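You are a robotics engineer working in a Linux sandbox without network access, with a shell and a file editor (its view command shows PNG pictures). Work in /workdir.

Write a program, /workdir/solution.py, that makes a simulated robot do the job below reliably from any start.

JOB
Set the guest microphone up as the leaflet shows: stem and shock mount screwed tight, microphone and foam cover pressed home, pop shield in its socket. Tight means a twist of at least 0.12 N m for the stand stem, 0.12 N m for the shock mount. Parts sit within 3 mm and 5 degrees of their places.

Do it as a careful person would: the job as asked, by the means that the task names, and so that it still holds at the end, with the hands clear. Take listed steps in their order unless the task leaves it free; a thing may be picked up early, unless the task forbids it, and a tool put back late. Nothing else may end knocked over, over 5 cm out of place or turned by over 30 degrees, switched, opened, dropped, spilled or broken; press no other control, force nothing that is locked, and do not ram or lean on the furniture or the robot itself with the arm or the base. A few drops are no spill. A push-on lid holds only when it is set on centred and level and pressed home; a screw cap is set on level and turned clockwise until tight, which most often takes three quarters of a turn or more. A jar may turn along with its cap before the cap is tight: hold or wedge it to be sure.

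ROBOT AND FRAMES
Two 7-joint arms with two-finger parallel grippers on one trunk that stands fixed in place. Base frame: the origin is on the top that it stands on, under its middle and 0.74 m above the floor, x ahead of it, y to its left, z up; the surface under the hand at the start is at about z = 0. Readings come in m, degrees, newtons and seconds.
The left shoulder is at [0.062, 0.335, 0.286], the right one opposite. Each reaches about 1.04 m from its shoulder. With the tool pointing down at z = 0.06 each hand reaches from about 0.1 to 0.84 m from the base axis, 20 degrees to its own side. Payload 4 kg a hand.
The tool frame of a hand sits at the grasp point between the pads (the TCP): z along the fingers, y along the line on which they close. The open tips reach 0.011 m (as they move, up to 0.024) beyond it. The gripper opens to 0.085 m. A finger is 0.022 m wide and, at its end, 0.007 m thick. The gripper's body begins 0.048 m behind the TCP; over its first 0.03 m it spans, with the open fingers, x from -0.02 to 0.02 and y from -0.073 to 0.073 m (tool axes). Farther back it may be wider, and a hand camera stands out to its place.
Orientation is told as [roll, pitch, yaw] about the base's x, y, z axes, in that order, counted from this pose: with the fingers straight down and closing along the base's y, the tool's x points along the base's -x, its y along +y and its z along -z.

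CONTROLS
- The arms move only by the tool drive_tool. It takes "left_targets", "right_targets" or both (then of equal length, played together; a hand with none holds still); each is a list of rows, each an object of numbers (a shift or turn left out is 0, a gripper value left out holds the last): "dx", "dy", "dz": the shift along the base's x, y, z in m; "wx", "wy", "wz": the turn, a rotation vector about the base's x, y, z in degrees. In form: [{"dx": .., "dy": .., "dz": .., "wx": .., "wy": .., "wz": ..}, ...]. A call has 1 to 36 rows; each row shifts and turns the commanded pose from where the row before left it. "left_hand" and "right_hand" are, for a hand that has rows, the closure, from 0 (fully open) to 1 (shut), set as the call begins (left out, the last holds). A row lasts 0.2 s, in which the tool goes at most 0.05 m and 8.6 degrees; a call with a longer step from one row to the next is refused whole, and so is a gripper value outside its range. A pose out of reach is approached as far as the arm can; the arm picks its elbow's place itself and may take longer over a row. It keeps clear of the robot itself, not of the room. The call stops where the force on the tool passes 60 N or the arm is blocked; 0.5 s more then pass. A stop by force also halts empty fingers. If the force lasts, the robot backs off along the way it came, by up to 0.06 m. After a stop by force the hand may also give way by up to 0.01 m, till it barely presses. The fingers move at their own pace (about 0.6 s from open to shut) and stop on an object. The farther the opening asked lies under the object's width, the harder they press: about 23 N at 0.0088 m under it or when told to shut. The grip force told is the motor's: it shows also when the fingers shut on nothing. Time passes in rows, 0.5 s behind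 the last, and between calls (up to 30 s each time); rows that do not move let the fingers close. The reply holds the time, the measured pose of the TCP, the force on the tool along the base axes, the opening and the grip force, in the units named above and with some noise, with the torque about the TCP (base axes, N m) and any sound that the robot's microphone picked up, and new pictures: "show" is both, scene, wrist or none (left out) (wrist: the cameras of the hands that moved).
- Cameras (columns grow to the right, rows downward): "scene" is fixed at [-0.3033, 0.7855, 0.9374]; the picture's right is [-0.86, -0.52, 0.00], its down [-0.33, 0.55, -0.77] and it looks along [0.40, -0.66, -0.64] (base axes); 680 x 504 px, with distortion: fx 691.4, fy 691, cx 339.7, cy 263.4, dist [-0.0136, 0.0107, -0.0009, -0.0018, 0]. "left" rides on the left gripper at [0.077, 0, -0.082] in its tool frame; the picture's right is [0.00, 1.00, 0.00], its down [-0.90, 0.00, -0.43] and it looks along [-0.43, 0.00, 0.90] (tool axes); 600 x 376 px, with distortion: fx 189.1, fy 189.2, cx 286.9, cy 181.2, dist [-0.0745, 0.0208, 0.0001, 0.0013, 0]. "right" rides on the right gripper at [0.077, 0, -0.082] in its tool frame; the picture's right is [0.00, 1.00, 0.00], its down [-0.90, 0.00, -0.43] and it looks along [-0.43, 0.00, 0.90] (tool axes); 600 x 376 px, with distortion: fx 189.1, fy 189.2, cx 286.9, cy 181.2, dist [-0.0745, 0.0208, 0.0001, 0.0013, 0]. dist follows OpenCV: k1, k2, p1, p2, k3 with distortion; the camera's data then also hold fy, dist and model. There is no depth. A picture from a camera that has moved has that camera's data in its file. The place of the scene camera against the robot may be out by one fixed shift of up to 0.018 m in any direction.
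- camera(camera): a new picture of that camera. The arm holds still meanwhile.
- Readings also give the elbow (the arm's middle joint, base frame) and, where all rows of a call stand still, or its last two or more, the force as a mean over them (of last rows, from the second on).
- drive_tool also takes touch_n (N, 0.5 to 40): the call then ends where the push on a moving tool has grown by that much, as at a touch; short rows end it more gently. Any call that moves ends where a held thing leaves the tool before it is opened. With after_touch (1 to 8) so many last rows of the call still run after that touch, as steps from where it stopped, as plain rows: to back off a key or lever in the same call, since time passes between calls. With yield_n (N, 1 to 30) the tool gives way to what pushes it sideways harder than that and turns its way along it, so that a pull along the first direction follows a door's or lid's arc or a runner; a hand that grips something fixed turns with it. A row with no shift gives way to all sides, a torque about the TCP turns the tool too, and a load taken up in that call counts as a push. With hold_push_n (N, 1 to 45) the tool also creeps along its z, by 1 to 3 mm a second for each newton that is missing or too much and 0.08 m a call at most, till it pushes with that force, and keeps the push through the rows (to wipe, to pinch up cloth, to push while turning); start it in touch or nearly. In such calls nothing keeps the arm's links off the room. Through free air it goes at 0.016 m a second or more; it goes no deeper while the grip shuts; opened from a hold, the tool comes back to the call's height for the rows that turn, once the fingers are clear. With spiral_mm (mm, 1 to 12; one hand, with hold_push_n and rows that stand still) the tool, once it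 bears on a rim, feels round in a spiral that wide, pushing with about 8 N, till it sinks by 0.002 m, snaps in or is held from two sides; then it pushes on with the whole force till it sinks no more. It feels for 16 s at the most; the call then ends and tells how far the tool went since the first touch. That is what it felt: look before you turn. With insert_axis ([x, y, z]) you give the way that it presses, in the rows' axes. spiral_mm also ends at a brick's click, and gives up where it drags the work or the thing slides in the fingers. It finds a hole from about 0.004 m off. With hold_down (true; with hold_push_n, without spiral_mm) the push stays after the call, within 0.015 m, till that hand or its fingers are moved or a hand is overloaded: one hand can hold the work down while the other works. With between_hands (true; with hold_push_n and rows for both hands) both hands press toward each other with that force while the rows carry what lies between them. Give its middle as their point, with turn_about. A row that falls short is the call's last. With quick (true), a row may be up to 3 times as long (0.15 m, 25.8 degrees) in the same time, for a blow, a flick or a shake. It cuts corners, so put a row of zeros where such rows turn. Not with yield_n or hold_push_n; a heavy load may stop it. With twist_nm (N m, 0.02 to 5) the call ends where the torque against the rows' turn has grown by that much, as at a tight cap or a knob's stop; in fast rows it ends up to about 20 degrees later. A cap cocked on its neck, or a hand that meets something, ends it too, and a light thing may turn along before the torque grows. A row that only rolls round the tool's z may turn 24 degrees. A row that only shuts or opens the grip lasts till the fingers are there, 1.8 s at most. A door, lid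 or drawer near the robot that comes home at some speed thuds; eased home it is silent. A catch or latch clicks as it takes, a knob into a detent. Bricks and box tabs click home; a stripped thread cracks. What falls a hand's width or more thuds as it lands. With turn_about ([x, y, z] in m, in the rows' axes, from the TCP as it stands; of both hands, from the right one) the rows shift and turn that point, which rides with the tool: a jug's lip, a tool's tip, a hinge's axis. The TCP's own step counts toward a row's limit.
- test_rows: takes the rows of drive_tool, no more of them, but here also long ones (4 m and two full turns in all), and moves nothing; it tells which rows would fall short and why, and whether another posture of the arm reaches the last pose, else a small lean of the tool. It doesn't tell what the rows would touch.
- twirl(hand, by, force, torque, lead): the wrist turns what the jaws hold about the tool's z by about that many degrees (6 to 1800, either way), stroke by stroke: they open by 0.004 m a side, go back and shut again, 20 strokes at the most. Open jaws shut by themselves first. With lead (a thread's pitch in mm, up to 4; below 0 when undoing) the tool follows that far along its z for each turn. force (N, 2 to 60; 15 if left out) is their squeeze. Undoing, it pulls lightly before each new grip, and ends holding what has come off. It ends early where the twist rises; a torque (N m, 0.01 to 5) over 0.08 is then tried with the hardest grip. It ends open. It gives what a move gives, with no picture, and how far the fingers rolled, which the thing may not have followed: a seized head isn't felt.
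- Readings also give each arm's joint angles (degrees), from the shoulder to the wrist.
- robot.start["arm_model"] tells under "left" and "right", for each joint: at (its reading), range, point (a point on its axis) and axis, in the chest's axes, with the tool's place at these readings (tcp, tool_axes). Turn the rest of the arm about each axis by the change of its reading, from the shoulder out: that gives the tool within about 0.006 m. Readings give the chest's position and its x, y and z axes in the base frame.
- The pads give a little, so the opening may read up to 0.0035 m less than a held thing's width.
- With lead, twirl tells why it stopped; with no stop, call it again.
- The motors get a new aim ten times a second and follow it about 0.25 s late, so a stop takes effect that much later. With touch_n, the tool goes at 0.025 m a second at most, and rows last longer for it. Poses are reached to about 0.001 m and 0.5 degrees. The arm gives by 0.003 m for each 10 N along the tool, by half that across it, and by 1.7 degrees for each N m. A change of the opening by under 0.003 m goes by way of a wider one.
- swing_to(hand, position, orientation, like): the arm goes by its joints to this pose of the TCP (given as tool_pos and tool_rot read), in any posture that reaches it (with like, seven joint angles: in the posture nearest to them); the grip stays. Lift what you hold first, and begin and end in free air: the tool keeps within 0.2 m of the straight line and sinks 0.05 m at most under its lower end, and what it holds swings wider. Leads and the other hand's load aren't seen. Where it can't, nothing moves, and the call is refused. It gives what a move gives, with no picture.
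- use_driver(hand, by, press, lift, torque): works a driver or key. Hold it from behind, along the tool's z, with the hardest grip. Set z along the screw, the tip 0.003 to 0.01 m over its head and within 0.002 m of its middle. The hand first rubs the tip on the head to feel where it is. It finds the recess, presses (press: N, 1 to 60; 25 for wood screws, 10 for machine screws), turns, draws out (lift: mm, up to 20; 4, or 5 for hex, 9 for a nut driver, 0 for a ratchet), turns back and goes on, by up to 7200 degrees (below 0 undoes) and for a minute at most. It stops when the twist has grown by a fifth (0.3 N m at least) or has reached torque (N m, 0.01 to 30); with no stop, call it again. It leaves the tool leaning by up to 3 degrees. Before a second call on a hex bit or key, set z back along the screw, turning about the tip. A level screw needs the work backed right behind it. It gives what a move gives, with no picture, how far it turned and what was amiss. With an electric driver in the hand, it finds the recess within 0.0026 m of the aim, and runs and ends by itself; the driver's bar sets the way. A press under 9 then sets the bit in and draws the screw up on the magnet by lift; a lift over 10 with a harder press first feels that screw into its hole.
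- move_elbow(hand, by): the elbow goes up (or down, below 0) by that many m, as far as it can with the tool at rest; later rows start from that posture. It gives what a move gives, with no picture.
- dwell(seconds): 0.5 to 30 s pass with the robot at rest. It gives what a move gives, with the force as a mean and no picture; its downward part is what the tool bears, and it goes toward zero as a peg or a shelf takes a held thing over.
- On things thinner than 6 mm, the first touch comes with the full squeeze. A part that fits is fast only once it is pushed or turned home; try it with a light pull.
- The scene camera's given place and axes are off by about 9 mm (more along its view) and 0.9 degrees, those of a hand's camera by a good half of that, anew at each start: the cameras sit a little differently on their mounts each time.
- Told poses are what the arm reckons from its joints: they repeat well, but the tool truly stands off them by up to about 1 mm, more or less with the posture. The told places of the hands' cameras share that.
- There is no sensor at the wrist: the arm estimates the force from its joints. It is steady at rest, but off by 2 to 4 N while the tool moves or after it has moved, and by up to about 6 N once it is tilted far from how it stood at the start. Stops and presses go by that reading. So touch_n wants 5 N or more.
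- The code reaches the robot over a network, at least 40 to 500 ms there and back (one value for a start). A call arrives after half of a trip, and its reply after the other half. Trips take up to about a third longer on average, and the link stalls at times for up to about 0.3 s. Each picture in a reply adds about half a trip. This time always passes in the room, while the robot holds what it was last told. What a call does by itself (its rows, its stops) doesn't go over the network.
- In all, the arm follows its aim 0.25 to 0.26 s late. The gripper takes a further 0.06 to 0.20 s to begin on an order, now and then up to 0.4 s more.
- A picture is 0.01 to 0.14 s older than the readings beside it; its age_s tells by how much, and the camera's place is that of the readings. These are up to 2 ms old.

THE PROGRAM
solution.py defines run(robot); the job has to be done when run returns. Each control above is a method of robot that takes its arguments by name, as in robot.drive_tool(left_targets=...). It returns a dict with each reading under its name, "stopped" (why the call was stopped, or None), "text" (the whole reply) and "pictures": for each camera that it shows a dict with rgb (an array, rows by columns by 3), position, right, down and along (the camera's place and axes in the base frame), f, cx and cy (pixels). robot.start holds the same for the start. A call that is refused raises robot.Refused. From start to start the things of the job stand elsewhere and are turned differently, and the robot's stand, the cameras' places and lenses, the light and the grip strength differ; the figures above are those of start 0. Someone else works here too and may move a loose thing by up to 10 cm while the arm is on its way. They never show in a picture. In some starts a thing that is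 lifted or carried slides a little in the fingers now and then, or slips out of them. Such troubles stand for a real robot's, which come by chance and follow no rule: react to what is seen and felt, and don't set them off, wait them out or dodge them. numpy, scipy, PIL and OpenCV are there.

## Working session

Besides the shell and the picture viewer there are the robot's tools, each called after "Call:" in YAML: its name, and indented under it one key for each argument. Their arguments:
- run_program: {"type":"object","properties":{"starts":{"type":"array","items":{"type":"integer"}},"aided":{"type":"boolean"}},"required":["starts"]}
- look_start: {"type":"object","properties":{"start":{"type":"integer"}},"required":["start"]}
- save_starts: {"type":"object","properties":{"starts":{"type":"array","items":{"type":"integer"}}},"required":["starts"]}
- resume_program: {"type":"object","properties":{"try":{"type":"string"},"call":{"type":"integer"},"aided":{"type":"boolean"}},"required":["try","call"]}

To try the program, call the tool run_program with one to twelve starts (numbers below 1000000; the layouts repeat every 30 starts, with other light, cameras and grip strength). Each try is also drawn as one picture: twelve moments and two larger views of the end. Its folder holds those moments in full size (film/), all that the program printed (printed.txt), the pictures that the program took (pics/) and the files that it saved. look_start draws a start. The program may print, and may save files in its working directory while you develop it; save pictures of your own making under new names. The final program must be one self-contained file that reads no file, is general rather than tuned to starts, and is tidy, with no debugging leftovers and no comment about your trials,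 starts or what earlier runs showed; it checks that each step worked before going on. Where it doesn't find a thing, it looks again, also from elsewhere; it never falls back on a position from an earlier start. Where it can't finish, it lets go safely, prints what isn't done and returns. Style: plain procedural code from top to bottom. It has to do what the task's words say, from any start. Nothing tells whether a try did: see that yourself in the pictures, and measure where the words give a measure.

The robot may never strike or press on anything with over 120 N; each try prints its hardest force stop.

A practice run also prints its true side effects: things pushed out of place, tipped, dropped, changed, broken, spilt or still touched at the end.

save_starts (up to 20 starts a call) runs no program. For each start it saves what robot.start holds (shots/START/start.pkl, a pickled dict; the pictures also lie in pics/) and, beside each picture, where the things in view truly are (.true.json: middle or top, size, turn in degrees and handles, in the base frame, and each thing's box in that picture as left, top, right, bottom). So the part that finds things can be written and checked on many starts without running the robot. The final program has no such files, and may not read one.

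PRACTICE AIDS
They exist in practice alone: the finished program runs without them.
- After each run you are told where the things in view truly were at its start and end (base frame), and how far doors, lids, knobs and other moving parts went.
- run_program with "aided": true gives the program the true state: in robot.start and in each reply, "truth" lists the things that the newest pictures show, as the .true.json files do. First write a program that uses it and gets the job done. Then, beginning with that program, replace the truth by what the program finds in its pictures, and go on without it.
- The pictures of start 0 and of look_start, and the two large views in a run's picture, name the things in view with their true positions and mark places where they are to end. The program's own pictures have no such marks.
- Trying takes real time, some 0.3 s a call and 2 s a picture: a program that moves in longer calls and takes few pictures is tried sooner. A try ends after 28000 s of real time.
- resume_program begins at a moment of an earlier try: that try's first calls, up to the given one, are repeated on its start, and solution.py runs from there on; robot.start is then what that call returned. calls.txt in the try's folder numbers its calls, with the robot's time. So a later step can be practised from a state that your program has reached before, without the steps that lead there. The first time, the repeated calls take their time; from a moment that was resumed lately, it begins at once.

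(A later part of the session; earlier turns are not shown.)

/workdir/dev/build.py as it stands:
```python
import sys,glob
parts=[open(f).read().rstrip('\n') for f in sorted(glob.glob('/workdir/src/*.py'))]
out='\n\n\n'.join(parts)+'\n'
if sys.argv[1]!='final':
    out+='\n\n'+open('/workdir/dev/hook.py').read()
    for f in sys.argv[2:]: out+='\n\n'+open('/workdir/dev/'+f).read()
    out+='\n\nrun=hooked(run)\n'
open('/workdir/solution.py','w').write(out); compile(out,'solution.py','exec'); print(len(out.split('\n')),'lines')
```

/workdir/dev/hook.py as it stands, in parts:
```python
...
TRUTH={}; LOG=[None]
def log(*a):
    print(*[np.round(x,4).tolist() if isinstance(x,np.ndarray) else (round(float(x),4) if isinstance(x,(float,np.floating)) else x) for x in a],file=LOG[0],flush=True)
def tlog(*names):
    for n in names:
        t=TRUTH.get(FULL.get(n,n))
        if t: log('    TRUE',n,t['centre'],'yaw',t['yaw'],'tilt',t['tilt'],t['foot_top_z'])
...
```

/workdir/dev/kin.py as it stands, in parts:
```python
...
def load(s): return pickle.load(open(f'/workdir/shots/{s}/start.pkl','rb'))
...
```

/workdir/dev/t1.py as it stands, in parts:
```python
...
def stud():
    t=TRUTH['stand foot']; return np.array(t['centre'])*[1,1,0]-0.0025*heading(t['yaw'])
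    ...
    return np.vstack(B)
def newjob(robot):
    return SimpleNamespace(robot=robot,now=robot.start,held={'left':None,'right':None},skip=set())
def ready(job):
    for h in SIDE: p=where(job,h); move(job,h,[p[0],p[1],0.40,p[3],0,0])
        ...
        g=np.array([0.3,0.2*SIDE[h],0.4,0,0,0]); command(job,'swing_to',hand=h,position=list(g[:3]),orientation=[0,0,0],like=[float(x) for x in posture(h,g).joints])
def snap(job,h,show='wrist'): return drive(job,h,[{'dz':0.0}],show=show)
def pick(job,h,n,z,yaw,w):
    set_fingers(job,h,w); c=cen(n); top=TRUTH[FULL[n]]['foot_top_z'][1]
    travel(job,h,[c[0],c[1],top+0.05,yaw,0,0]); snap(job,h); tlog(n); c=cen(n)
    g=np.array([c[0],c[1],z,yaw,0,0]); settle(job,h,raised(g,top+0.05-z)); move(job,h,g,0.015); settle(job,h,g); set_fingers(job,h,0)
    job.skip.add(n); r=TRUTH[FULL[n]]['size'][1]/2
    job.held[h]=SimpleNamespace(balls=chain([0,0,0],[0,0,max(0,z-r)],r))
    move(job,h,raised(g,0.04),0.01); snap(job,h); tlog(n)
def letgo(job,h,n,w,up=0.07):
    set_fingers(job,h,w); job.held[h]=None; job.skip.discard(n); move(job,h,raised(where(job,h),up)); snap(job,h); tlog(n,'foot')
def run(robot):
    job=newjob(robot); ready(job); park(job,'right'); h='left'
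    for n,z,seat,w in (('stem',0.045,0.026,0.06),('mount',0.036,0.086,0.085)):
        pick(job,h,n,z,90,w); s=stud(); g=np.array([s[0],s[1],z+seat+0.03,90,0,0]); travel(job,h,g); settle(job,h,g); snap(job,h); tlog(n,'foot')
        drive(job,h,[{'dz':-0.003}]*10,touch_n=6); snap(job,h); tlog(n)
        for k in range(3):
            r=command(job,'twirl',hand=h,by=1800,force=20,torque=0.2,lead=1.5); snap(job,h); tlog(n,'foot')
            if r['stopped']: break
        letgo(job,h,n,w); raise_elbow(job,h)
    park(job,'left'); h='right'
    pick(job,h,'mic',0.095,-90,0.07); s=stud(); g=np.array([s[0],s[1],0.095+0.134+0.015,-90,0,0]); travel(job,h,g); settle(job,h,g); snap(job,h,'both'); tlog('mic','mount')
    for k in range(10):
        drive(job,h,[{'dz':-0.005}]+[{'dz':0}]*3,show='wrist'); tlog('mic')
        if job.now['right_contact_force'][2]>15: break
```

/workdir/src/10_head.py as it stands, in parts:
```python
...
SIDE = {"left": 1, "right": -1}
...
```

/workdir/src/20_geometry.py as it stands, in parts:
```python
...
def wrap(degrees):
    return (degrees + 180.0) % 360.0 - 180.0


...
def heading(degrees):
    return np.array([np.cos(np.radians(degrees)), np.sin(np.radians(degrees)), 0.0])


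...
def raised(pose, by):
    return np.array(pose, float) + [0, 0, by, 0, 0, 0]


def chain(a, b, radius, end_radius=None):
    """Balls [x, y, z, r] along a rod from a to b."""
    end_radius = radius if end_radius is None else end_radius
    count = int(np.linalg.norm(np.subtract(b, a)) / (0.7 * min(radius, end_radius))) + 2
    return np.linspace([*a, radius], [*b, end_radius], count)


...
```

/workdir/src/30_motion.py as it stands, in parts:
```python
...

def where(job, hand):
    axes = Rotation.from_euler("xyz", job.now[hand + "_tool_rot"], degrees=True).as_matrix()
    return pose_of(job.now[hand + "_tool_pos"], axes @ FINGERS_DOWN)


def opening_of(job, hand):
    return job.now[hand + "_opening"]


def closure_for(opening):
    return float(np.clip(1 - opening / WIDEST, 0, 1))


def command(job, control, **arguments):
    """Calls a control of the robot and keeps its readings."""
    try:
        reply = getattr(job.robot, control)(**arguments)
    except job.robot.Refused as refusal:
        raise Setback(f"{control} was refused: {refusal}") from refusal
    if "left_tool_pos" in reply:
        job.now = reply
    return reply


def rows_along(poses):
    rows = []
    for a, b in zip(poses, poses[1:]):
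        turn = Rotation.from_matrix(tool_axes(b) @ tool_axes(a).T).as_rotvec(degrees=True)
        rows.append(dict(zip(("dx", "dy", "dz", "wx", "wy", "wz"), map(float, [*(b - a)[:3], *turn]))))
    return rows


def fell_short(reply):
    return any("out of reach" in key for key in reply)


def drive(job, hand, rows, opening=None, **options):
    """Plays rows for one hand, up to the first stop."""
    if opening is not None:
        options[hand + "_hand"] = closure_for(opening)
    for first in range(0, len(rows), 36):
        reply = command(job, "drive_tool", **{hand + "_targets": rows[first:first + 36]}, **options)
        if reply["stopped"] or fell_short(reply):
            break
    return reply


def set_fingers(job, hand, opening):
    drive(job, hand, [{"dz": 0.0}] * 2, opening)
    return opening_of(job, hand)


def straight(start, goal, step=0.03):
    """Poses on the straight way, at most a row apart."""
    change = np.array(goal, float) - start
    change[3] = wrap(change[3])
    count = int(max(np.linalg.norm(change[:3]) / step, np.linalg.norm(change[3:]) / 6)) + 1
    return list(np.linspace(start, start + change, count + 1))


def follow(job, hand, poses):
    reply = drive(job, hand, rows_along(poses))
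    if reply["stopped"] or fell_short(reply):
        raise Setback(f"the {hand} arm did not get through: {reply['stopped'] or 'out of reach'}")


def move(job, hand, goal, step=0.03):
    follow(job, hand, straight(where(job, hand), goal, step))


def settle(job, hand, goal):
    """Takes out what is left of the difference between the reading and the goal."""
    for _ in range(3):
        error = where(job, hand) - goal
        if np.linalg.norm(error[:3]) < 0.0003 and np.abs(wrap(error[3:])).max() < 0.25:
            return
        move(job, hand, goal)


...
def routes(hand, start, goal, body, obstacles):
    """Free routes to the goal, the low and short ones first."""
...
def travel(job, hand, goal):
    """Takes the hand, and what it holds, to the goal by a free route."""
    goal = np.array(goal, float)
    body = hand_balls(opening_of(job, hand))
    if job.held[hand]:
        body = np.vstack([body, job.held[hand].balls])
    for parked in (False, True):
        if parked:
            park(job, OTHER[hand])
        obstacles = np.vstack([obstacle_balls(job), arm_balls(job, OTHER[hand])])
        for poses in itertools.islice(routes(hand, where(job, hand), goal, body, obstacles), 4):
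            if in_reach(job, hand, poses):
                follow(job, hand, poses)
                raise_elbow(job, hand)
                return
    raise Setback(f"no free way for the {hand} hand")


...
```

```bash
cd /workdir; cut -c1-290 runs/011_start25/log.txt | head -100
```

```text
1 [1.4] drive l {rows: (4,[0.0,0.0,0.0968,0.1,-0.0,-0.0])} -> p[0.4249,0.1749,0.4] r[-0.1,0.0,-0.1] F[0.2,-0.4,0.1] M[0.16,-0.07,-0.03] o0.0853 j[-3,14,-34,76,8,92,150]  
2 [2.8] drive r {rows: (4,[0.0,0.0,0.1033,0.0,0.0,0.0])} -> p[0.494,-0.2256,0.4006] r[0.0,-0.1,-0.1] F[-1.7,1.3,0.1] M[-0.17,-0.35,0.05] o0.0853 j[-22,30,-66,66,28,100,144]  
3 [5.3] drive r {rows: (7,[-0.194,0.0256,-0.0006,0.0,0.1,0.1])} -> p[0.3005,-0.1986,0.3995] r[0.0,-0.1,-0.1] F[-0.4,0.0,-0.4] M[0.13,-0.26,0.0] o0.0853 j[-51,-13,-61,93,-11,93,170]  
4 [7.0] drive l {rows: (5,[-0.125,0.0253,0.0004,0.1,-0.1,0.1])} -> p[0.3001,0.2002,0.4006] r[-0.1,-0.2,-0.1] F[-0.4,0.6,-0.2] M[0.09,-0.06,0.16] o0.0853 j[-9,-6,-32,94,-3,91,157]  
5 [9.4] swing l {position: [0.3,0.2,0.4],orientation: [0,0,0],like: [28.443,-5.636,0.0,94.718,0.0,90.918,151.557]} -> p[0.3002,0.2002,0.4002] r[0.0,0.1,-0.1] F[-0.3,0.6,-0.6] M[-0.04,-0.21,0.1] o0.0853 j[23,-6,-5,95,0,91,153]  
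6 [13.7] swing r {position: [0.3,-0.2,0.4],orientation: [0,0,0],like: [28.443,-5.636,0.0,94.718,-0.0,90.918,151.557]} -> p[0.3001,-0.2002,0.4] r[-0.1,0.1,-0.2] F[-0.4,1.8,-0.8] M[-0.37,-0.11,0.01] o0.0853 j[26,-6,-2,95,0,91,152]  
7 [16.7] drive r {rows: (12,[-0.1085,-0.0819,0.02,0.0,-0.1,-69.8])} -> p[0.1909,-0.2817,0.4203] r[0.5,-0.3,-69.8] F[0.2,0.7,-1.1] M[-0.15,0.01,-0.05] o0.0853 j[12,-24,-4,103,-1,100,94]  
8 [22.5] drive r {rows: (26,[-0.2209,-0.1555,-0.0003,0.4,0.0,-150.2])} -> p[-0.0298,-0.4363,0.42] r[-0.6,0.6,139.7] F[1.2,0.7,-1.1] M[-0.11,0.03,0.06] o0.0853 j[-47,-37,28,104,16,109,35]  
9 [25.7] move_ r {by: 0.4} -> p[-0.0301,-0.4374,0.4208] r[-0.6,0.5,139.9] F[-0.1,1.6,-0.2] M[-0.25,-0.09,-0.03] o0.0853 j[-119,-24,6,103,2,101,84]  {'right hand out of reach, approached as far as the arm can': 'row 1'}
10 [27.3] drive r {rows: (5,[-0.1079,-0.0906,-0.0008,-0.1,0.8,-4.9])} -> p[-0.1387,-0.5278,0.4193] r[-0.2,-0.1,135.1] F[0.2,1.1,0.5] M[0.0,-0.01,0.07] o0.0853 j[-118,-5,16,90,1,94,88]  
11 [28.7] drive l {rows: (2,[0,0,0.0,0,0,0]),left_hand: 0.294} -> p[0.3001,0.2001,0.4003] r[-0.1,0.0,-0.1] F[0.3,-0.1,-0.1] M[-0.1,-0.12,0.27] o0.0605 j[23,-6,-5,95,0,91,153]  
13 [32.7] drive l {rows: (16,[0.0429,0.1329,-0.2783,0.1,0.1,90.1])} -> p[0.3432,0.3334,0.1216] r[0.5,-0.1,90.3] F[-0.5,-0.5,0.2] M[0.02,-0.23,0.13] o0.0605 j[10,15,14,131,-6,35,97]  
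14 [33.5] drive l {rows: (1,[0,0,0.0,0,0,0]),show: wrist} -> p[0.3431,0.3331,0.1215] r[0.4,-0.1,90.2] F[-0.6,-0.1,0.4] M[0.04,-0.29,0.05] o0.0605 j[10,15,14,131,-6,34,97]  
    TRUE stem [0.343, 0.333, 0.036] yaw 146.0 tilt 0 [0.0, 0.072]
15 [34.4] drive l {rows: (1,[-0.0001,-0.0001,0.0005,-0.1,-0.4,-0.2])} -> p[0.3425,0.3325,0.1223] r[-0.3,0.1,90.2] F[-0.2,0.6,0.1] M[-0.05,-0.17,0.09] o0.0605 j[10,14,13,132,-6,34,98]  
16 [35.2] drive l {rows: (1,[0.0005,0.0005,-0.0003,0.1,0.3,-0.2])} -> p[0.3433,0.333,0.1213] r[-0.3,0.1,89.7] F[0.1,1.1,-0.4] M[-0.19,-0.1,0.2] o0.0605 j[10,15,13,132,-6,34,98]  
17 [36.1] drive l {rows: (1,[-0.0003,0.0,0.0007,0.1,0.3,0.3])} -> p[0.3432,0.3331,0.1224] r[0.4,-0.1,90.1] F[-0.5,1.1,-0.6] M[0.0,-0.12,0.22] o0.0605 j[10,15,13,131,-6,35,97]  
18 [37.9] drive l {rows: (6,[-0.0002,-0.0001,-0.0774,-0.1,-0.4,-0.1])} -> p[0.3428,0.3329,0.0448] r[-0.1,0.0,89.7] F[0.7,1.6,1.3] M[-0.37,0.01,0.13] o0.0605 j[4,28,7,137,-12,16,103]  
19 [38.7] drive l {rows: (1,[0.0002,0.0001,0.0002,0.0,0.1,0.3])} -> p[0.3432,0.3332,0.0451] r[-0.1,0.0,90.2] F[-0.3,1.4,0.4] M[-0.36,-0.2,0.28] o0.0605 j[4,28,7,136,-12,16,103]  
20 [40.4] drive l {rows: (2,[0,0,0.0,0,0,0]),left_hand: 1.0} -> p[0.3431,0.3331,0.0451] r[-0.1,0.0,90.2] F[-0.6,1.2,0.1] M[-0.21,-0.04,0.14] o0.0224 j[4,28,7,136,-12,16,103]  
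21 [41.8] drive l {rows: (4,[-0.0001,-0.0001,0.0399,-0.0,0.1,-0.2])} -> p[0.3433,0.3334,0.0851] r[-0.1,0.0,90.2] F[-0.2,1.6,-1.7] M[-0.29,-0.35,0.04] o0.0224 j[9,21,12,134,-10,25,102]  
22 [42.6] drive l {rows: (1,[0,0,0.0,0,0,0]),show: wrist} -> p[0.3432,0.3334,0.085] r[-0.1,0.0,90.2] F[-0.1,1.6,-1.8] M[-0.26,-0.13,0.11] o0.0224 j[9,21,12,134,-10,25,102]  
    TRUE stem [0.343, 0.333, 0.076] yaw 146.0 tilt 0 [0.04, 0.112]
24 [47.4] drive l {rows: (20,[-0.1217,-0.3731,0.016,-0.0,0.1,-0.2])} -> p[0.2216,-0.041,0.1014] r[0.4,0.1,89.7] F[0.9,0.6,-0.3] M[-0.06,0.14,-0.17] o0.0224 j[71,29,7,112,-6,40,30]  
25 [48.3] drive l {rows: (1,[-0.0001,0.0013,-0.0004,0.1,-0.4,0.3])} -> p[0.2218,-0.0393,0.1011] r[0.0,0.0,90.3] F[-0.6,0.6,-0.7] M[-0.11,-0.04,0.12] o0.0224 j[72,29,7,112,-6,40,29]  
26 [49.1] drive l {rows: (1,[-0.0003,-0.0004,-0.0001,0.0,0.0,-0.3])} -> p[0.222,-0.039,0.1006] r[-0.1,-0.1,89.7] F[-0.3,1.4,-0.7] M[-0.2,-0.24,0.01] o0.0224 j[72,29,7,112,-5,39,29]  
27 [49.9] drive l {rows: (1,[-0.0005,-0.0007,0.0004,-0.1,0.1,0.3])} -> p[0.2209,-0.0396,0.1011] r[-0.1,-0.1,90.3] F[-0.8,0.6,-1.4] M[-0.17,-0.15,0.07] o0.0224 j[72,29,7,112,-6,40,29]  
28 [50.7] drive l {rows: (1,[0,0,0.0,0,0,0]),show: wrist} -> p[0.221,-0.0396,0.1009] r[-0.1,-0.1,90.3] F[-1.3,0.6,-1.9] M[-0.11,-0.32,0.08] o0.0224 j[72,29,7,112,-6,40,29]  
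    TRUE stem [0.221, -0.039, 0.092] yaw 146.0 tilt 0 [0.056, 0.128]
    TRUE foot [0.224, -0.04, 0.019] yaw -6.0 tilt 0 [0.0, 0.038]
29 [53.3] drive l {rows: (10,[0,0,-0.03,0,0,0]),touch_n: 6} -> p[0.2208,-0.0397,0.0773] r[0.0,-0.1,90.2] F[-0.4,1.1,0.5] M[-0.18,-0.06,0.24] o0.0224 j[71,32,7,113,-6,36,29] stopped in row 10 (left hand): the force on the tool changed by as much as was asked; the commanded pose now lies on 
30 [54.1] drive l {rows: (1,[0,0,0.0,0,0,0]),show: wrist} -> p[0.2208,-0.0397,0.0773] r[0.0,-0.1,90.2] F[-0.5,1.1,0.4] M[-0.2,-0.11,0.26] o0.0224 j[71,32,7,113,-6,36,29]  
    TRUE stem [0.221, -0.039, 0.068] yaw 146.0 tilt 0 [0.032, 0.104]
31 [115.2] twirl l {by: 1800,force: 20,torque: 0.2,lead: 1.5} -> p[0.2207,-0.0403,0.0738] r[-0.4,-0.6,-99.8] F[0.1,1.2,0.0] M[-0.15,-0.22,0.15] o0.0343 j[26,52,-64,112,57,56,161]  {'fingers rolled': 910.0, 'strokes': 6}
32 [116.0] drive l {rows: (1,[0,0,0.0,0,0,0]),show: wrist} -> p[0.2207,-0.0403,0.0738] r[-0.4,-0.6,-99.8] F[-0.1,1.5,-0.1] M[-0.14,-0.23,0.13] o0.0343 j[26,52,-64,112,57,56,161]  
    TRUE stem [0.221, -0.039, 0.064] yaw -45.0 tilt 0 [0.028, 0.1]
    TRUE foot [0.223, -0.04, 0.019] yaw -6.0 tilt 0 [0.0, 0.038]
33 [167.4] twirl l {by: 1800,force: 20,torque: 0.2,lead: 1.5} -> p[0.2208,-0.0397,0.0714] r[-0.3,0.2,-27.4] F[-1.4,0.1,1.1] M[0.09,-0.26,0.29] o0.0348 j[33,44,-50,112,46,46,98] the twist at the wrist rose to the torque asked for {'fingers rolled': 502.0, 'strokes': 5}
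34 [168.2] drive l {rows: (1,[0,0,0.0,0,0,0]),show: wrist} -> p[0.2208,-0.0397,0.0714] r[-0.3,0.2,-27.5] F[-1.2,-0.1,1.1] M[0.09,-0.18,0.3] o0.0348 j[33,44,-50,112,46,46,98]  
    TRUE stem [0.221, -0.039, 0.062] yaw 146.0 tilt 0 [0.026, 0.098]
    TRUE foot [0.224, -0.04, 0.019] yaw -6.0 tilt 0 [0.0, 0.038]
35 [169.7] drive l {rows: (2,[0,0,0.0,0,0,0]),left_hand: 0.294} -> p[0.2208,-0.0397,0.0714] r[-0.3,0.2,-27.5] F[-1.2,0.2,1.1] M[0.06,-0.17,0.21] o0.0608 j[33,44,-50,112,46,46,98]  
36 [170.9] drive l {rows: (3,[0.0,0.0,0.07,0.0,0.0,0.0])} -> p[0.2208,-0.0392,0.1421] r[-0.4,0.1,-27.4] F[-1.4,0.5,-0.2] M[-0.06,-0.33,0.04] o0.0608 j[28,38,-58,108,38,56,105]  
37 [171.7] drive l {rows: (1,[0,0,0.0,0,0,0]),show: wrist} -> p[0.2207,-0.0394,0.1414] r[-0.4,0.2,-27.5] F[-0.6,0.9,0.1] M[-0.09,-0.19,0.02] o0.0608 j[28,38,-57,108,38,56,105]  
    TRUE stem [0.221, -0.039, 0.062] yaw 146.0 tilt 0 [0.026, 0.098]
    TRUE foot [0.224, -0.04, 0.019] yaw -6.0 tilt 0 [0.0, 0.038]
38 [174.2] move_ l {by: 0.4} -> p[0.2209,-0.0395,0.1411] r[-0.4,0.2,-27.5] F[-0.8,0.2,-0.5] M[-0.03,-0.3,0.1] o0.0608 j[60,25,-8,109,4,46,137]  {'left hand out of reach, approached as far as the arm can': 'row 1'}
39 [175.7] drive l {rows: (2,[0,0,0.0,0,0,0]),left_hand: 0.0} -> p[0.2209,-0.0395,0.1411] r[-0.4,0.2,-27.5] F[-0.6,0.1,-0.8] M[0.02,-0.23,0.2] o0.0853 j[60,25,-8,109,4,46,137]  
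41 [180.8] drive l {rows: (22,[0.0831,0.2055,-0.0431,0.4,0.0,117.5])} -> p[0.3045,0.1663,0.0974] r[0.0,-0.1,90.1] F[-1.2,0.9,-0.9] M[-0.02,-0.32,0.29] o0.0853 j[51,20,22,132,-15,30,72]  
42 [181.6] drive l {rows: (1,[0,0,0.0,0,0,0]),show: wrist} -> p[0.3044,0.1662,0.0979] r[0.0,0.0,90.0] F[-1.3,1.3,-0.7] M[-0.08,-0.33,0.11] o0.0853 j[51,20,22,132,-15,30,72]  
    TRUE mount [0.304, 0.166, 0.024] yaw 135.0 tilt 0 [0.0, 0.048]
43 [182.5] drive l {rows: (1,[-0.0004,-0.0002,0.0001,0.0,0.0,0.0])} -> p[0.3037,0.1655,0.0977] r[0.0,0.0,90.0] F[-1.4,1.0,0.0] M[0.0,-0.45,0.12] o0.0853 j[51,20,22,132,-14,30,72]  
44 [183.3] drive l {rows: (1,[0.0003,0.0005,0.0003,0.0,0.0,0.0])} -> p[0.3048,0.1663,0.0979] r[0.0,0.0,90.0] F[-1.2,0.9,0.5] M[-0.19,-0.23,0.13] o0.0853 j[51,20,22,132,-15,30,72]  
45 [184.1] drive l {rows: (1,[-0.0008,-0.0003,0.0001,0.0,0.0,0.0])} -> p[0.3037,0.1658,0.0977] r[0.0,0.0,90.0] F[-0.5,0.9,1.0] M[-0.12,-0.25,0.15] o0.0853 j[51,20,22,132,-14,30,72]  
46 [185.8] drive l {rows: (5,[0.0003,0.0002,-0.0617,0.0,0.0,0.0])} -> p[0.3039,0.1667,0.0359] r[0.0,-0.1,90.1] F[-1.2,0.5,0.0] M[-0.12,-0.27,0.22] o0.0853 j[43,30,12,135,-22,16,79]  
47 [186.6] drive l {rows: (1,[0.0001,-0.0007,0.0001,-0.1,-0.0,-0.1])} -> p[0.3044,0.1657,0.0362] r[0.0,0.0,90.0] F[-0.8,0.1,-0.3] M[0.0,-0.2,0.25] o0.0853 j[43,30,12,135,-22,16,79]  
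48 [187.4] drive l {rows: (1,[-0.0004,0.0003,-0.0002,0.0,0.0,0.0])} -> p[0.3034,0.1652,0.0359] r[0.0,0.0,90.0] F[-1.2,0.2,-1.2] M[0.01,-0.23,0.15] o0.0853 j[43,30,12,135,-22,16,78]  
49 [188.2] drive l {rows: (1,[0.0006,0.0008,0.0001,0.0,0.0,0.0])} -> p[0.3042,0.1657,0.0362] r[0.0,0.0,90.1] F[-0.5,1.2,-1.0] M[-0.16,-0.14,0.02] o0.0853 j[43,30,12,135,-22,16,79]  
50 [190.1] drive l {rows: (2,[0,0,0.0,0,0,0]),left_hand: 1.0} -> p[0.304,0.1657,0.0362] r[0.0,0.0,90.1] F[-0.3,0.5,-1.0] M[-0.14,-0.19,0.06] o0.0532 j[43,30,12,135,-22,16,78]  
51 [191.5] drive l {rows: (4,[0.0,0.0003,0.0398,0.0,0.0,-0.1])} -> p[0.3041,0.1673,0.0766] r[0.0,0.0,90.0] F[-1.4,1.0,-2.3] M[-0.05,-0.34,0.33] o0.0532 j[49,24,20,133,-18,26,76]  
52 [192.4] drive l {rows: (1,[0,0,0.0,0,0,0]),show: wrist} -> p[0.3041,0.1674,0.0762] r[0.0,0.0,90.0] F[-1.2,0.9,-2.1] M[-0.1,-0.28,0.28] o0.0532 j[49,24,20,133,-18,26,76]  
    TRUE mount [0.304, 0.168, 0.064] yaw 135.0 tilt 1 [0.04, 0.089]
54 [195.8] drive l {rows: (13,[-0.0826,-0.2071,0.0758,0.0,0.0,0.0])} -> p[0.2223,-0.0412,0.1519] r[0.1,0.0,90.0] F[0.6,0.9,0.2] M[-0.06,0.12,0.23] o0.0532 j[80,24,20,108,-11,49,34]  
55 [196.6] drive l {rows: (1,[-0.0008,0.0015,0.0001,-0.0,-0.1,-0.0])} -> p[0.2209,-0.0388,0.1517] r[0.1,0.0,90.0] F[0.5,-0.3,-0.5] M[0.22,-0.01,0.06] o0.0532 j[81,24,20,109,-10,49,34]  
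56 [197.4] drive l {rows: (1,[0.0006,-0.0009,0.0003,-0.0,-0.1,-0.0])} -> p[0.2217,-0.04,0.1529] r[0.1,0.0,90.0] F[-0.3,-0.4,-0.5] M[0.07,-0.01,0.19] o0.0532 j[81,24,20,108,-10,49,34]  
57 [198.3] drive l {rows: (1,[-0.0002,0.0003,-0.0009,-0.0,-0.1,-0.0])} -> p[0.2218,-0.0394,0.1508] r[-0.1,0.3,90.1] F[-0.3,-0.5,-1.2] M[0.21,-0.11,0.26] o0.0532 j[81,24,20,109,-10,48,34]  
58 [199.2] drive l {rows: (1,[0,0,0.0,0,0,0]),show: wrist} -> p[0.2216,-0.0397,0.1517] r[-0.2,0.4,90.0] F[-0.3,-0.5,-0.8] M[0.21,-0.05,0.1] o0.0532 j[81,24,20,109,-10,48,34]  
    TRUE mount [0.222, -0.039, 0.14] yaw 135.0 tilt 1 [0.116, 0.164]
    TRUE foot [0.224, -0.04, 0.019] yaw -6.0 tilt 0 [0.0, 0.038]
59 [201.9] drive l {rows: (10,[0,0,-0.03,0,0,0]),touch_n: 6} -> p[0.2207,-0.0401,0.1286] r[-0.3,0.3,90.0] F[-1.0,0.2,0.6] M[0.0,-0.22,0.18] o0.0532 j[80,26,18,111,-11,44,35] stopped in row 10 (left hand): the force on the tool changed by as much as was asked; the commanded pose now lies on
60 [202.7] drive l {rows: (1,[0,0,0.0,0,0,0]),show: wrist} -> p[0.2207,-0.0401,0.1286] r[-0.3,0.3,90.0] F[-1.0,0.3,0.3] M[-0.02,-0.22,0.19] o0.0532 j[80,26,18,111,-11,44,35]  
    TRUE mount [0.221, -0.039, 0.116] yaw 135.0 tilt 0 [0.092, 0.14]
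61 [267.9] twirl l {by: 1800,force: 20,torque: 0.2,lead: 1.5} -> p[0.2202,-0.039,0.1256] r[0.4,0.0,-110.6] F[-1.5,-0.5,0.1] M[0.09,-0.24,0.13] o0.0659 j[23,51,-75,109,55,67,172]  {'fingers rolled': 920.0, 'strokes': 6}
62 [268.7] drive l {rows: (1,[0,0,0.0,0,0,0]),show: wrist} -> p[0.2202,-0.039,0.1256] r[0.4,0.0,-110.6] F[-1.4,-0.8,0.2] M[0.15,-0.21,0.15] o0.0659 j[23,51,-75,109,55,67,172]  
    TRUE mount [0.221, -0.039, 0.113] yaw -66.0 tilt 0 [0.089, 0.137]
    TRUE foot [0.223, -0.04, 0.019] yaw -6.0 tilt 0 [0.0, 0.038]
63 [322.2] twirl l {by: 1800,force: 20,torque: 0.2,lead: 1.5} -> p[0.2207,-0.0393,0.1239] r[-0.5,-0.7,-30.7] F[-1.4,1.2,-1.0] M[-0.13,-0.28,0.17] o0.0659 j[29,39,-56,110,41,53,105] the twist at the wrist rose to the torque asked for {'fingers rolled': 502.0, 'strokes': 5}
64 [323.0] drive l {rows: (1,[0,0,0.0,0,0,0]),show: wrist} -> p[0.2207,-0.0393,0.1238] r[-0.5,-0.6,-30.7] F[-1.4,1.1,-1.2] M[-0.13,-0.26,0.14] o0.0659 j[29,39,-56,110,41,53,105]  
    TRUE mount [0.221, -0.039, 0.11] yaw 134.0 tilt 0 [0.086, 0.134]
    TRUE foot [0.223, -0.039, 0.019] yaw -7.0 tilt 0 [0.0, 0.038]
65 [324.3] drive l {rows: (2,[0,0,0.0,0,0,0]),left_hand: 0.0} -> p[0.2207,-0.0393,0.1238] r[-0.5,-0.6,-30.7] F[-1.3,1.1,-1.4] M[-0.09,-0.26,0.13] o0.0853 j[29,39,-56,110,41,53,105]  
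66 [325.5] drive l {rows: (3,[0.0,0.0,0.07,0.0,0.0,0.0])} -> p[0.2213,-0.039,0.1942] r[-0.6,-0.7,-30.6] F[-0.6,0.1,0.5] M[0.07,-0.13,0.09] o0.0853 j[24,33,-63,104,34,63,111]  
67 [326.3] drive l {rows: (1,[0,0,0.0,0,0,0]),show: wrist} -> p[0.2209,-0.0392,0.1939] r[-0.6,-0.6,-30.7] F[-0.8,-0.5,0.6] M[0.03,-0.18,0.07] o0.0853 j[25,33,-63,104,34,63,111]  
    TRUE mount [0.221, -0.039, 0.11] yaw 134.0 tilt 0 [0.086, 0.134]
    TRUE foot [0.223, -0.039, 0.019] yaw -7.0 tilt 0 [0.0, 0.038]
68 [328.4] move_ l {by: 0.4} -> p[0.2207,-0.0394,0.194] r[-0.6,-0.6,-30.7] F[-0.9,-0.3,0.2] M[-0.07,-0.18,0.12] o0.0853 j[45,22,-28,105,13,56,132]  {'left hand out of reach, approached as far as the arm can': 'row 1'}
69 [332.4] drive l {rows: (17,[-0.0291,0.3215,0.226,0.3,0.7,100.7])} -> p[0.1915,0.2818,0.4195] r[-0.3,-0.2,70.4] F[-0.3,0.0,1.0] M[0.16,-0.03,-0.06] o0.0853 j[10,-24,-5,103,-2,101,95]  
70 [338.0] drive l {rows: (25,[-0.2215,0.1554,0.0005,-0.3,0.0,149.6])} -> p[-0.0296,0.4369,0.4194] r[0.4,0.0,-140.1] F[-0.2,0.5,-1.0] M[0.16,-0.12,0.16] o0.0853 j[-48,-36,27,104,16,109,36]  
71 [340.3] move_ l {by: 0.4} -> p[-0.0297,0.4374,0.4193] r[0.3,-0.1,-140.3] F[-0.4,0.0,0.3] M[-0.04,-0.05,0.15] o0.0853 j[-90,-26,17,104,8,102,68]  {'left hand out of reach, approached as far as the arm can': 'row 1'}
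72 [342.1] drive l {rows: (5,[-0.1083,0.0906,0.0007,0.3,0.1,5.3])} -> p[-0.1383,0.5278,0.4203] r[0.0,0.3,-135.0] F[-1.5,-0.8,0.5] M[0.11,-0.3,0.22] o0.0853 j[-90,-7,39,91,4,95,84]  
73 [343.3] drive r {rows: (2,[0,0,0.0,0,0,0]),right_hand: 0.176} -> p[-0.1379,-0.5274,0.4191] r[0.2,-0.2,135.1] F[1.1,0.9,-0.6] M[-0.17,0.05,0.01] o0.0705 j[-117,-5,16,91,2,94,88]  
Traceback (most recent call last):
  File "solution.py", line 398, in run
    try: inner(Spy(robot))
         ~~~~~^^^^^^^^^^^^
  File "solution.py", line 443, in run
    pick(job,h,'mic',0.095,-90,0.07); s=stud(); g=np.array([s[0],s[1],0.095+0.134+0.015,-90,0,0]); travel(job,h,g); settle(job,h,g); snap(job,h,'both'); tlog('mic','mount')
    ~~~~^^^^^^^^^^^^^^^^^^^^^^^^^^^^
  File "solution.py", line 426, in pick
    travel(job,h,[c[0],c[1],top+0.05,yaw,0,0]); snap(job,h); tlog(n); c=cen(n)
```

```bash
cd /workdir
python - <<'E'
import re
p='/workdir/src/30_motion.py'; s=open(p).read()
s=s.replace('''def where(job, hand):
    axes =''','''def where(job, hand):
    """The pose that the arm reads; job.aim holds the one it was last told."""
    axes =''')
s=s.replace('''    if "left_tool_pos" in reply:
        job.now = reply
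    return reply
''','''    if "left_tool_pos" in reply:
        job.now = reply
    if control in ("twirl", "swing_to"):
        job.aim[arguments["hand"]] = where(job, arguments["hand"])
    return reply
''')
s=s.replace('''def drive(job, hand, rows, opening=None, **options):
    """Plays rows for one hand, up to the first stop."""
    if opening is not None:
        options[hand + "_hand"] = closure_for(opening)
    for first in range(0, len(rows), 36):
        reply = command(job, "drive_tool", **{hand + "_targets": rows[first:first + 36]}, **options)
        if reply["stopped"] or fell_short(reply):
            break
    return reply


def set_fingers(job, hand, opening):
    drive(job, hand, [{"dz": 0.0}] * 2, opening)
    return opening_of(job, hand)
''','''def drive(job, hand, poses, **options):
    """Drives one hand through the poses (the first is where it is), up to the first stop."""
    rows = rows_along(poses)
    for first in range(0, len(rows), 36):
        reply = command(job, "drive_tool", **{hand + "_targets": rows[first:first + 36]}, **options)
        if reply["stopped"] or fell_short(reply) or "hold_push_n" in options:
            job.aim[hand] = where(job, hand)
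            return reply
    job.aim[hand] = np.array(poses[-1], float)
    return reply


def hold(job, hand, rows=1, **options):
    return drive(job, hand, [job.aim[hand]] * (rows + 1), **options)


def set_fingers(job, hand, opening):
    hold(job, hand, 2, **{hand + "_hand": closure_for(opening)})
    return opening_of(job, hand)
''')
s=s.replace("reply = drive(job, hand, rows_along(poses))","reply = drive(job, hand, poses)")
s=s.replace("straight(where(job, hand), goal, step)","straight(job.aim[hand], goal, step)")
s=s.replace('''    """Takes out what is left of the difference between the reading and the goal."""
    for _ in range(3):
        error = where(job, hand) - goal
        if np.linalg.norm(error[:3]) < 0.0003 and np.abs(wrap(error[3:])).max() < 0.25:
            return
        move(job, hand, goal)
''','''    """Goes to the goal, and once more if the reading is still well off it."""
    move(job, hand, goal, 0.015)
    error = where(job, hand) - goal
    if np.linalg.norm(error[:3]) > 0.0008 or np.abs(wrap(error[3:])).max() > 0.6:
        job.aim[hand] = where(job, hand)
        move(job, hand, goal)
''')
s=s.replace("routes(hand, where(job, hand), goal,","routes(hand, job.aim[hand], goal,")
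open(p,'w').write(s)
p='/workdir/dev/t1.py'; s=open(p).read()
s=s.replace("    return SimpleNamespace(robot=robot,now=robot.start,held={'left':None,'right':None},skip=set())","    job=SimpleNamespace(robot=robot,now=robot.start,held={'left':None,'right':None},skip=set()); job.aim={h:where(job,h) for h in SIDE}; return job")
s=s.replace("return drive(job,h,[{'dz':0.0}],show=show)","return hold(job,h,show=show)")
s=s.replace("settle(job,h,raised(g,top+0.05-z)); move(job,h,g,0.015); settle(job,h,g)","move(job,h,raised(g,top+0.05-z)); settle(job,h,g)")
s=s[:s.index('def run(robot)')]
s=s.replace("def newjob(robot):\n","def newjob(robot):\n    if not TRUTH.get('microphone leaflet'): TRUTH.update({**{t['name']:t for f in __import__('glob').glob('/workdir/shots/25/pics/*.true.json') for t in (lambda d:d if isinstance(d,list) else d['things'])(json.load(open(f)))},**TRUTH})\n")
open(p,'w').write(s)
open('/workdir/dev/t2.py','w').write('''
def run(robot):
    job=newjob(robot); h='right'; command(job,'camera',camera='scene')
    pick(job,h,'mic',0.095,180,0.07); s=stud(); g=np.array([s[0],s[1],0.095+0.134+0.015,-90,0,0]); travel(job,h,g); settle(job,h,g); snap(job,h,'both'); tlog('mic','mount')
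    for k in range(14):
        drive(job,h,[job.aim[h]]+[raised(job.aim[h],-0.005)]*3,show='wrist' if k%3==0 else 'none'); tlog('mic') if k%3==0 else 0
        if job.now['right_contact_force'][2]>15: break
    snap(job,h,'both'); tlog('mic','mount')
''')
E
python dev/build.py dev t1.py t2.py
```

```text
455 lines
```

Call:
resume_program:
  try: "011_start25"
  call: 72
  aided: true

```text
start 25: the program ran to its end; ended at 381 s after 28 calls; force stops 0; side effects: gm mic is still touched; picture: runs/012_start25/film.png
truly, at the start (base frame, m): stand foot middle [0.224, -0.04, 0.019], turned -6.0 degrees; pop shield middle [0.279, -0.351, 0.128], turned -124.0 degrees; stand stem middle [0.343, 0.333, 0.036], turned 146.0 degrees; shock mount middle [0.304, 0.166, 0.024], turned 135.0 degrees; guest microphone middle [0.371, -0.341, 0.058], turned 0.0 degrees; foam cover middle [0.257, -0.163, 0.027], turned -106.0 degrees; microphone leaflet middle [0.57, -0.119, 0.133], turned -90.0 degrees; peg board middle [0.245, 0.229, 0.011], turned -89.0 degrees; parts block middle [0.306, -0.309, 0.019], turned -124.0 degrees
truly, at the end (base frame, m): stand foot middle [0.223, -0.039, 0.019], turned -7.0 degrees; pop shield middle [0.279, -0.351, 0.128], turned -124.0 degrees; stand stem middle [0.221, -0.039, 0.062], turned 145.0 degrees; shock mount middle [0.221, -0.039, 0.11], turned 134.0 degrees; guest microphone middle [0.221, -0.039, 0.164], turned 89.0 degrees; foam cover middle [0.257, -0.163, 0.027], turned -106.0 degrees; peg board middle [0.245, 0.229, 0.011], turned -89.0 degrees; parts block middle [0.306, -0.309, 0.019], turned -124.0 degrees; microphone leaflet middle [0.57, -0.119, 0.133], turned -90.0 degrees
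```

```bash
cd /workdir; cat > dev/lg.sh <<'E'
#!/bin/bash
# lg.sh rundir [from] [to] : compact log
sed -n "${2:-1},${3:-\$}p" /workdir/runs/$1/log.txt | sed -E 's/ j\[[^]]*\]//; s/rows: //; s/stopped in row [0-9]+ \([a-z]+ hand\): //; s/\{.(left|right) hand out of reach.*/SHORT/; s/,show: [a-z]+//; s/-?0\.0([],])/0\1/g; s/0\.([0-9])/.\1/g' | cut -c1-${W:-230}
E
chmod +x dev/lg.sh; dev/lg.sh 012_start25
```

```text
1 camera {'camera': 'scene'} 
2 [343.5] drive r {(2,[0,0,0,0,0,0]),right_hand: .176} -> p[-.138,-.5276,.4192] r[.2,-.2,135.1] F[1.2,.7,-.5] M[-.15,.08,.01] o.0705  
4 [350] drive r {(28,[.509,.1866,-.2541,.1,-.3,44.9])} -> p[.3708,-.341,.1643] r[-.1,-.2,-179.8] F[-2.1,-.8,0] M[.1,-.36,-.02] o.0699  
5 [351.4] move_ r {by: .4} -> p[.371,-.3411,.1644] r[-.1,-.1,-179.8] F[-3.5,-.3,-.3] M[.04,-.5,-.01] o.0705  SHORT
6 [352.2] drive r {(1,[0,0,0,0,0,0])} -> p[.371,-.3411,.1643] r[-.1,-.1,-179.8] F[-3.6,-.1,-.6] M[.03,-.52,-.02] o.0705  
    TRUE mic [.371, -.341, .058] yaw .0 tilt 0 [0, .115]
7 [353.1] drive r {(1,[0,0,0,0,0,0])} -> p[.371,-.3411,.1643] r[-.1,-.1,-179.8] F[-3.5,0,-.7] M[-.01,-.5,-.04] o.0705  
8 [354.7] drive r {(5,[0,0,-.07,0,0,0])} -> p[.3715,-.3408,.0941] r[-.1,-.2,-179.8] F[-2.6,-.1,-.9] M[.01,-.47,.04] o.0699  
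9 [355.6] drive r {(1,[-.0005,-.0002,.0009,-.1,-.2,-.2])} -> p[.3703,-.3409,.0951] r[.2,.2,-179.8] F[-3.0,1.4,-2.4] M[-.23,-.52,.04] o.0699  
10 [357.1] drive r {(2,[0,0,0,0,0,0]),right_hand: 1.0} -> p[.3703,-.3413,.0952] r[.4,.2,-179.8] F[-3.0,.4,-1.9] M[-.11,-.56,.01] o.0373  
11 [358.7] drive r {(5,[0,0,.04,0,0,0])} -> p[.3704,-.3409,.1351] r[.3,.2,-179.8] F[-1.6,1.3,-2.9] M[-.18,-.2,-.02] o.0373  
12 [359.5] drive r {(1,[0,0,0,0,0,0])} -> p[.3707,-.3409,.1354] r[.3,.2,-179.8] F[-2.0,1.6,-3.1] M[-.25,-.28,-.03] o.0373  
    TRUE mic [.372, -.341, .098] yaw .0 tilt 0 [.04, .155]
14 [364.7] drive r {(22,[-.1505,.3023,.109,0,0,90])} -> p[.2198,-.039,.2441] r[-.1,.4,-90] F[-1.2,.1,-2.6] M[-.08,-.21,.07] o.0373  
15 [366.0] move_ r {by: .4} -> p[.2206,-.0393,.2441] r[-.1,.4,-9.1] F[-1.1,-.2,-2.7] M[.05,-.24,.07] o.0373  SHORT
16 [366.8] drive r {(1,[0,0,0,0,0,0])} -> p[.2206,-.0392,.2441] r[-.1,.4,-9.1] F[-1.0,0,-2.6] M[.02,-.22,.08] o.0373  
17 [367.6] drive r {(1,[0,0,0,0,0,0])} -> p[.2206,-.0392,.244] r[-.1,.4,-9.1] F[-.9,0,-2.7] M[.02,-.22,.07] o.0373  
    TRUE mic [.22, -.038, .207] yaw 89.0 tilt 1 [.149, .264]
    TRUE mount [.221, -.039, .11] yaw 134.0 tilt 0 [.086, .134]
18 [369.0] drive r {(3,[0,0,-.005,0,0,0])} -> p[.2205,-.039,.2395] r[-.1,.4,-9.1] F[-.6,-.5,-2.7] M[.06,-.15,-.04] o.0373  
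    TRUE mic [.22, -.038, .202] yaw 89.0 tilt 1 [.144, .26]
19 [37.2] drive r {(3,[0,0,-.005,0,0,0])} -> p[.2204,-.0393,.2341] r[-.1,.4,-9.1] F[-.6,-.1,-1.8] M[-.06,-.13,0] o.0373  
20 [371.5] drive r {(3,[0,0,-.005,0,0,0])} -> p[.2206,-.039,.2289] r[-.1,.4,-9.1] F[-.5,1.0,-2.3] M[-.29,-.15,-.06] o.0373  
21 [372.7] drive r {(3,[0,0,-.005,0,0,0])} -> p[.2204,-.0392,.2243] r[.3,0,-9.1] F[-.4,-2.2,-2.3] M[-.15,-.41,-.06] o.0373  
    TRUE mic [.221, -.038, .187] yaw 89.0 tilt 0 [.129, .244]
22 [374.0] drive r {(3,[0,0,-.005,0,0,0])} -> p[.2204,-.0398,.219] r[.2,.2,-9.1] F[-2.4,.3,-1.9] M[-.21,-.48,.04] o.0373  
23 [375.2] drive r {(3,[0,0,-.005,0,0,0])} -> p[.2209,-.0394,.2144] r[.1,.2,-9.1] F[-1.5,.6,-.9] M[-.18,-.3,.11] o.0373  
24 [376.4] drive r {(3,[0,0,-.005,0,0,0])} -> p[.2207,-.0393,.2092] r[.1,.1,-9.1] F[-.6,.4,-.1] M[-.27,-.19,.06] o.0373  
    TRUE mic [.221, -.038, .171] yaw 89.0 tilt 0 [.114, .229]
25 [377.7] drive r {(3,[0,0,-.005,0,0,0])} -> p[.2206,-.0395,.2044] r[.1,.2,-9.1] F[-1.0,1.8,-2.1] M[-.33,-.22,.06] o.0373  
26 [378.9] drive r {(3,[0,0,-.005,0,0,0])} -> p[.2207,-.0397,.2018] r[.4,.1,-9.1] F[-1.1,-1.2,5.6] M[-.27,-.29,.14] o.0373  {'heard': 'snap'}
27 [38.1] drive r {(3,[0,0,-.005,0,0,0])} -> p[.2206,-.0395,.2017] r[.3,.1,-9.1] F[-1.9,-4.4,18.4] M[-.28,-.17,.11] o.0373  
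    TRUE mic [.221, -.039, .164] yaw 89.0 tilt 0 [.106, .222]
28 [381.0] drive r {(1,[0,0,0,0,0,0])} -> p[.2206,-.0395,.2017] r[.3,.1,-9.1] F[-1.8,-4.4,18.3] M[-.28,-.14,.11] o.0373  
    TRUE mic [.221, -.039, .164] yaw 89.0 tilt 0 [.106, .222]
    TRUE mount [.221, -.039, .11] yaw 134.0 tilt 0 [.086, .134]
```

```bash
cd /workdir; sed -i 's|s/0\\.(\[0-9\])/.\\1/g|s/\\b0\\.([0-9])/.\\1/g|; s|s/-?0\\.0(\[\],\])/0\\1/g|s/-?\\b0\\.0([],])/0\\1/g|' dev/lg.sh
cat > dev/t2.py <<'E'
def run(robot):
    job=newjob(robot); h='right'; command(job,'camera',camera='scene')
    letgo(job,h,'mic',0.085,0.07)
    pick(job,h,'foam',0.034,-90,0.085); s=stud(); g=np.array([s[0],s[1],0.034+0.222+0.015,-90,0,0]); travel(job,h,g); settle(job,h,g); snap(job,h,'both'); tlog('mic','foam')
    for k in range(16):
        drive(job,h,[job.aim[h]]+[raised(job.aim[h],-0.005)]*3,show='wrist' if k%3==0 else 'none'); tlog('foam') if k%3==0 else 0
        if job.now['right_contact_force'][2]>15: break
    snap(job,h,'both'); tlog('mic','foam')
    letgo(job,h,'foam',0.085,0.09)
    sy=TRUTH['pop shield']['yaw']; fy=TRUTH['stand foot']['yaw']
    pick(job,h,'shield',0.215,sy-90,0.05)
    job.held[h].balls=np.vstack([chain([0,0,0],[0,0,0.195],0.01),[[x,0,z,0.01] for x in (-.03,.03) for z in (0,0.02)]])
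    c=s+0.06*heading(fy); g=np.array([c[0],c[1],0.215+0.05,fy-90,0,0]); travel(job,h,g); settle(job,h,g); snap(job,h,'both'); tlog('shield','foot')
E
python dev/build.py dev t1.py t2.py; tail -2 runs/012_start25/calls.txt | cut -c1-200
```

```text
460 lines
99 380.1 s drive_tool
100 381.0 s drive_tool
```

Call:
resume_program:
  try: "012_start25"
  call: 100
  aided: true

```text
start 25: the program ran to its end; ended at 450 s after 52 calls; force stops 0; side effects: gm shield is still touched; picture: runs/013_start25/film.png
truly, at the start (base frame, m): stand foot middle [0.224, -0.04, 0.019], turned -6.0 degrees; pop shield middle [0.279, -0.351, 0.128], turned -124.0 degrees; stand stem middle [0.343, 0.333, 0.036], turned 146.0 degrees; shock mount middle [0.304, 0.166, 0.024], turned 135.0 degrees; guest microphone middle [0.371, -0.341, 0.058], turned 0.0 degrees; foam cover middle [0.257, -0.163, 0.027], turned -106.0 degrees; microphone leaflet middle [0.57, -0.119, 0.133], turned -90.0 degrees; peg board middle [0.245, 0.229, 0.011], turned -89.0 degrees; parts block middle [0.306, -0.309, 0.019], turned -124.0 degrees
truly, at the end (base frame, m): stand foot middle [0.223, -0.039, 0.019], turned -7.0 degrees; pop shield middle [0.281, -0.046, 0.178], turned -7.0 degrees; stand stem middle [0.221, -0.039, 0.062], turned 145.0 degrees; shock mount middle [0.221, -0.039, 0.11], turned 134.0 degrees; guest microphone middle [0.221, -0.039, 0.164], turned 89.0 degrees; foam cover middle [0.221, -0.039, 0.209], turned -105.0 degrees; microphone leaflet middle [0.57, -0.119, 0.133], turned -90.0 degrees; parts block middle [0.306, -0.309, 0.019], turned -124.0 degrees; peg board middle [0.245, 0.229, 0.011], turned -89.0 degrees
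```

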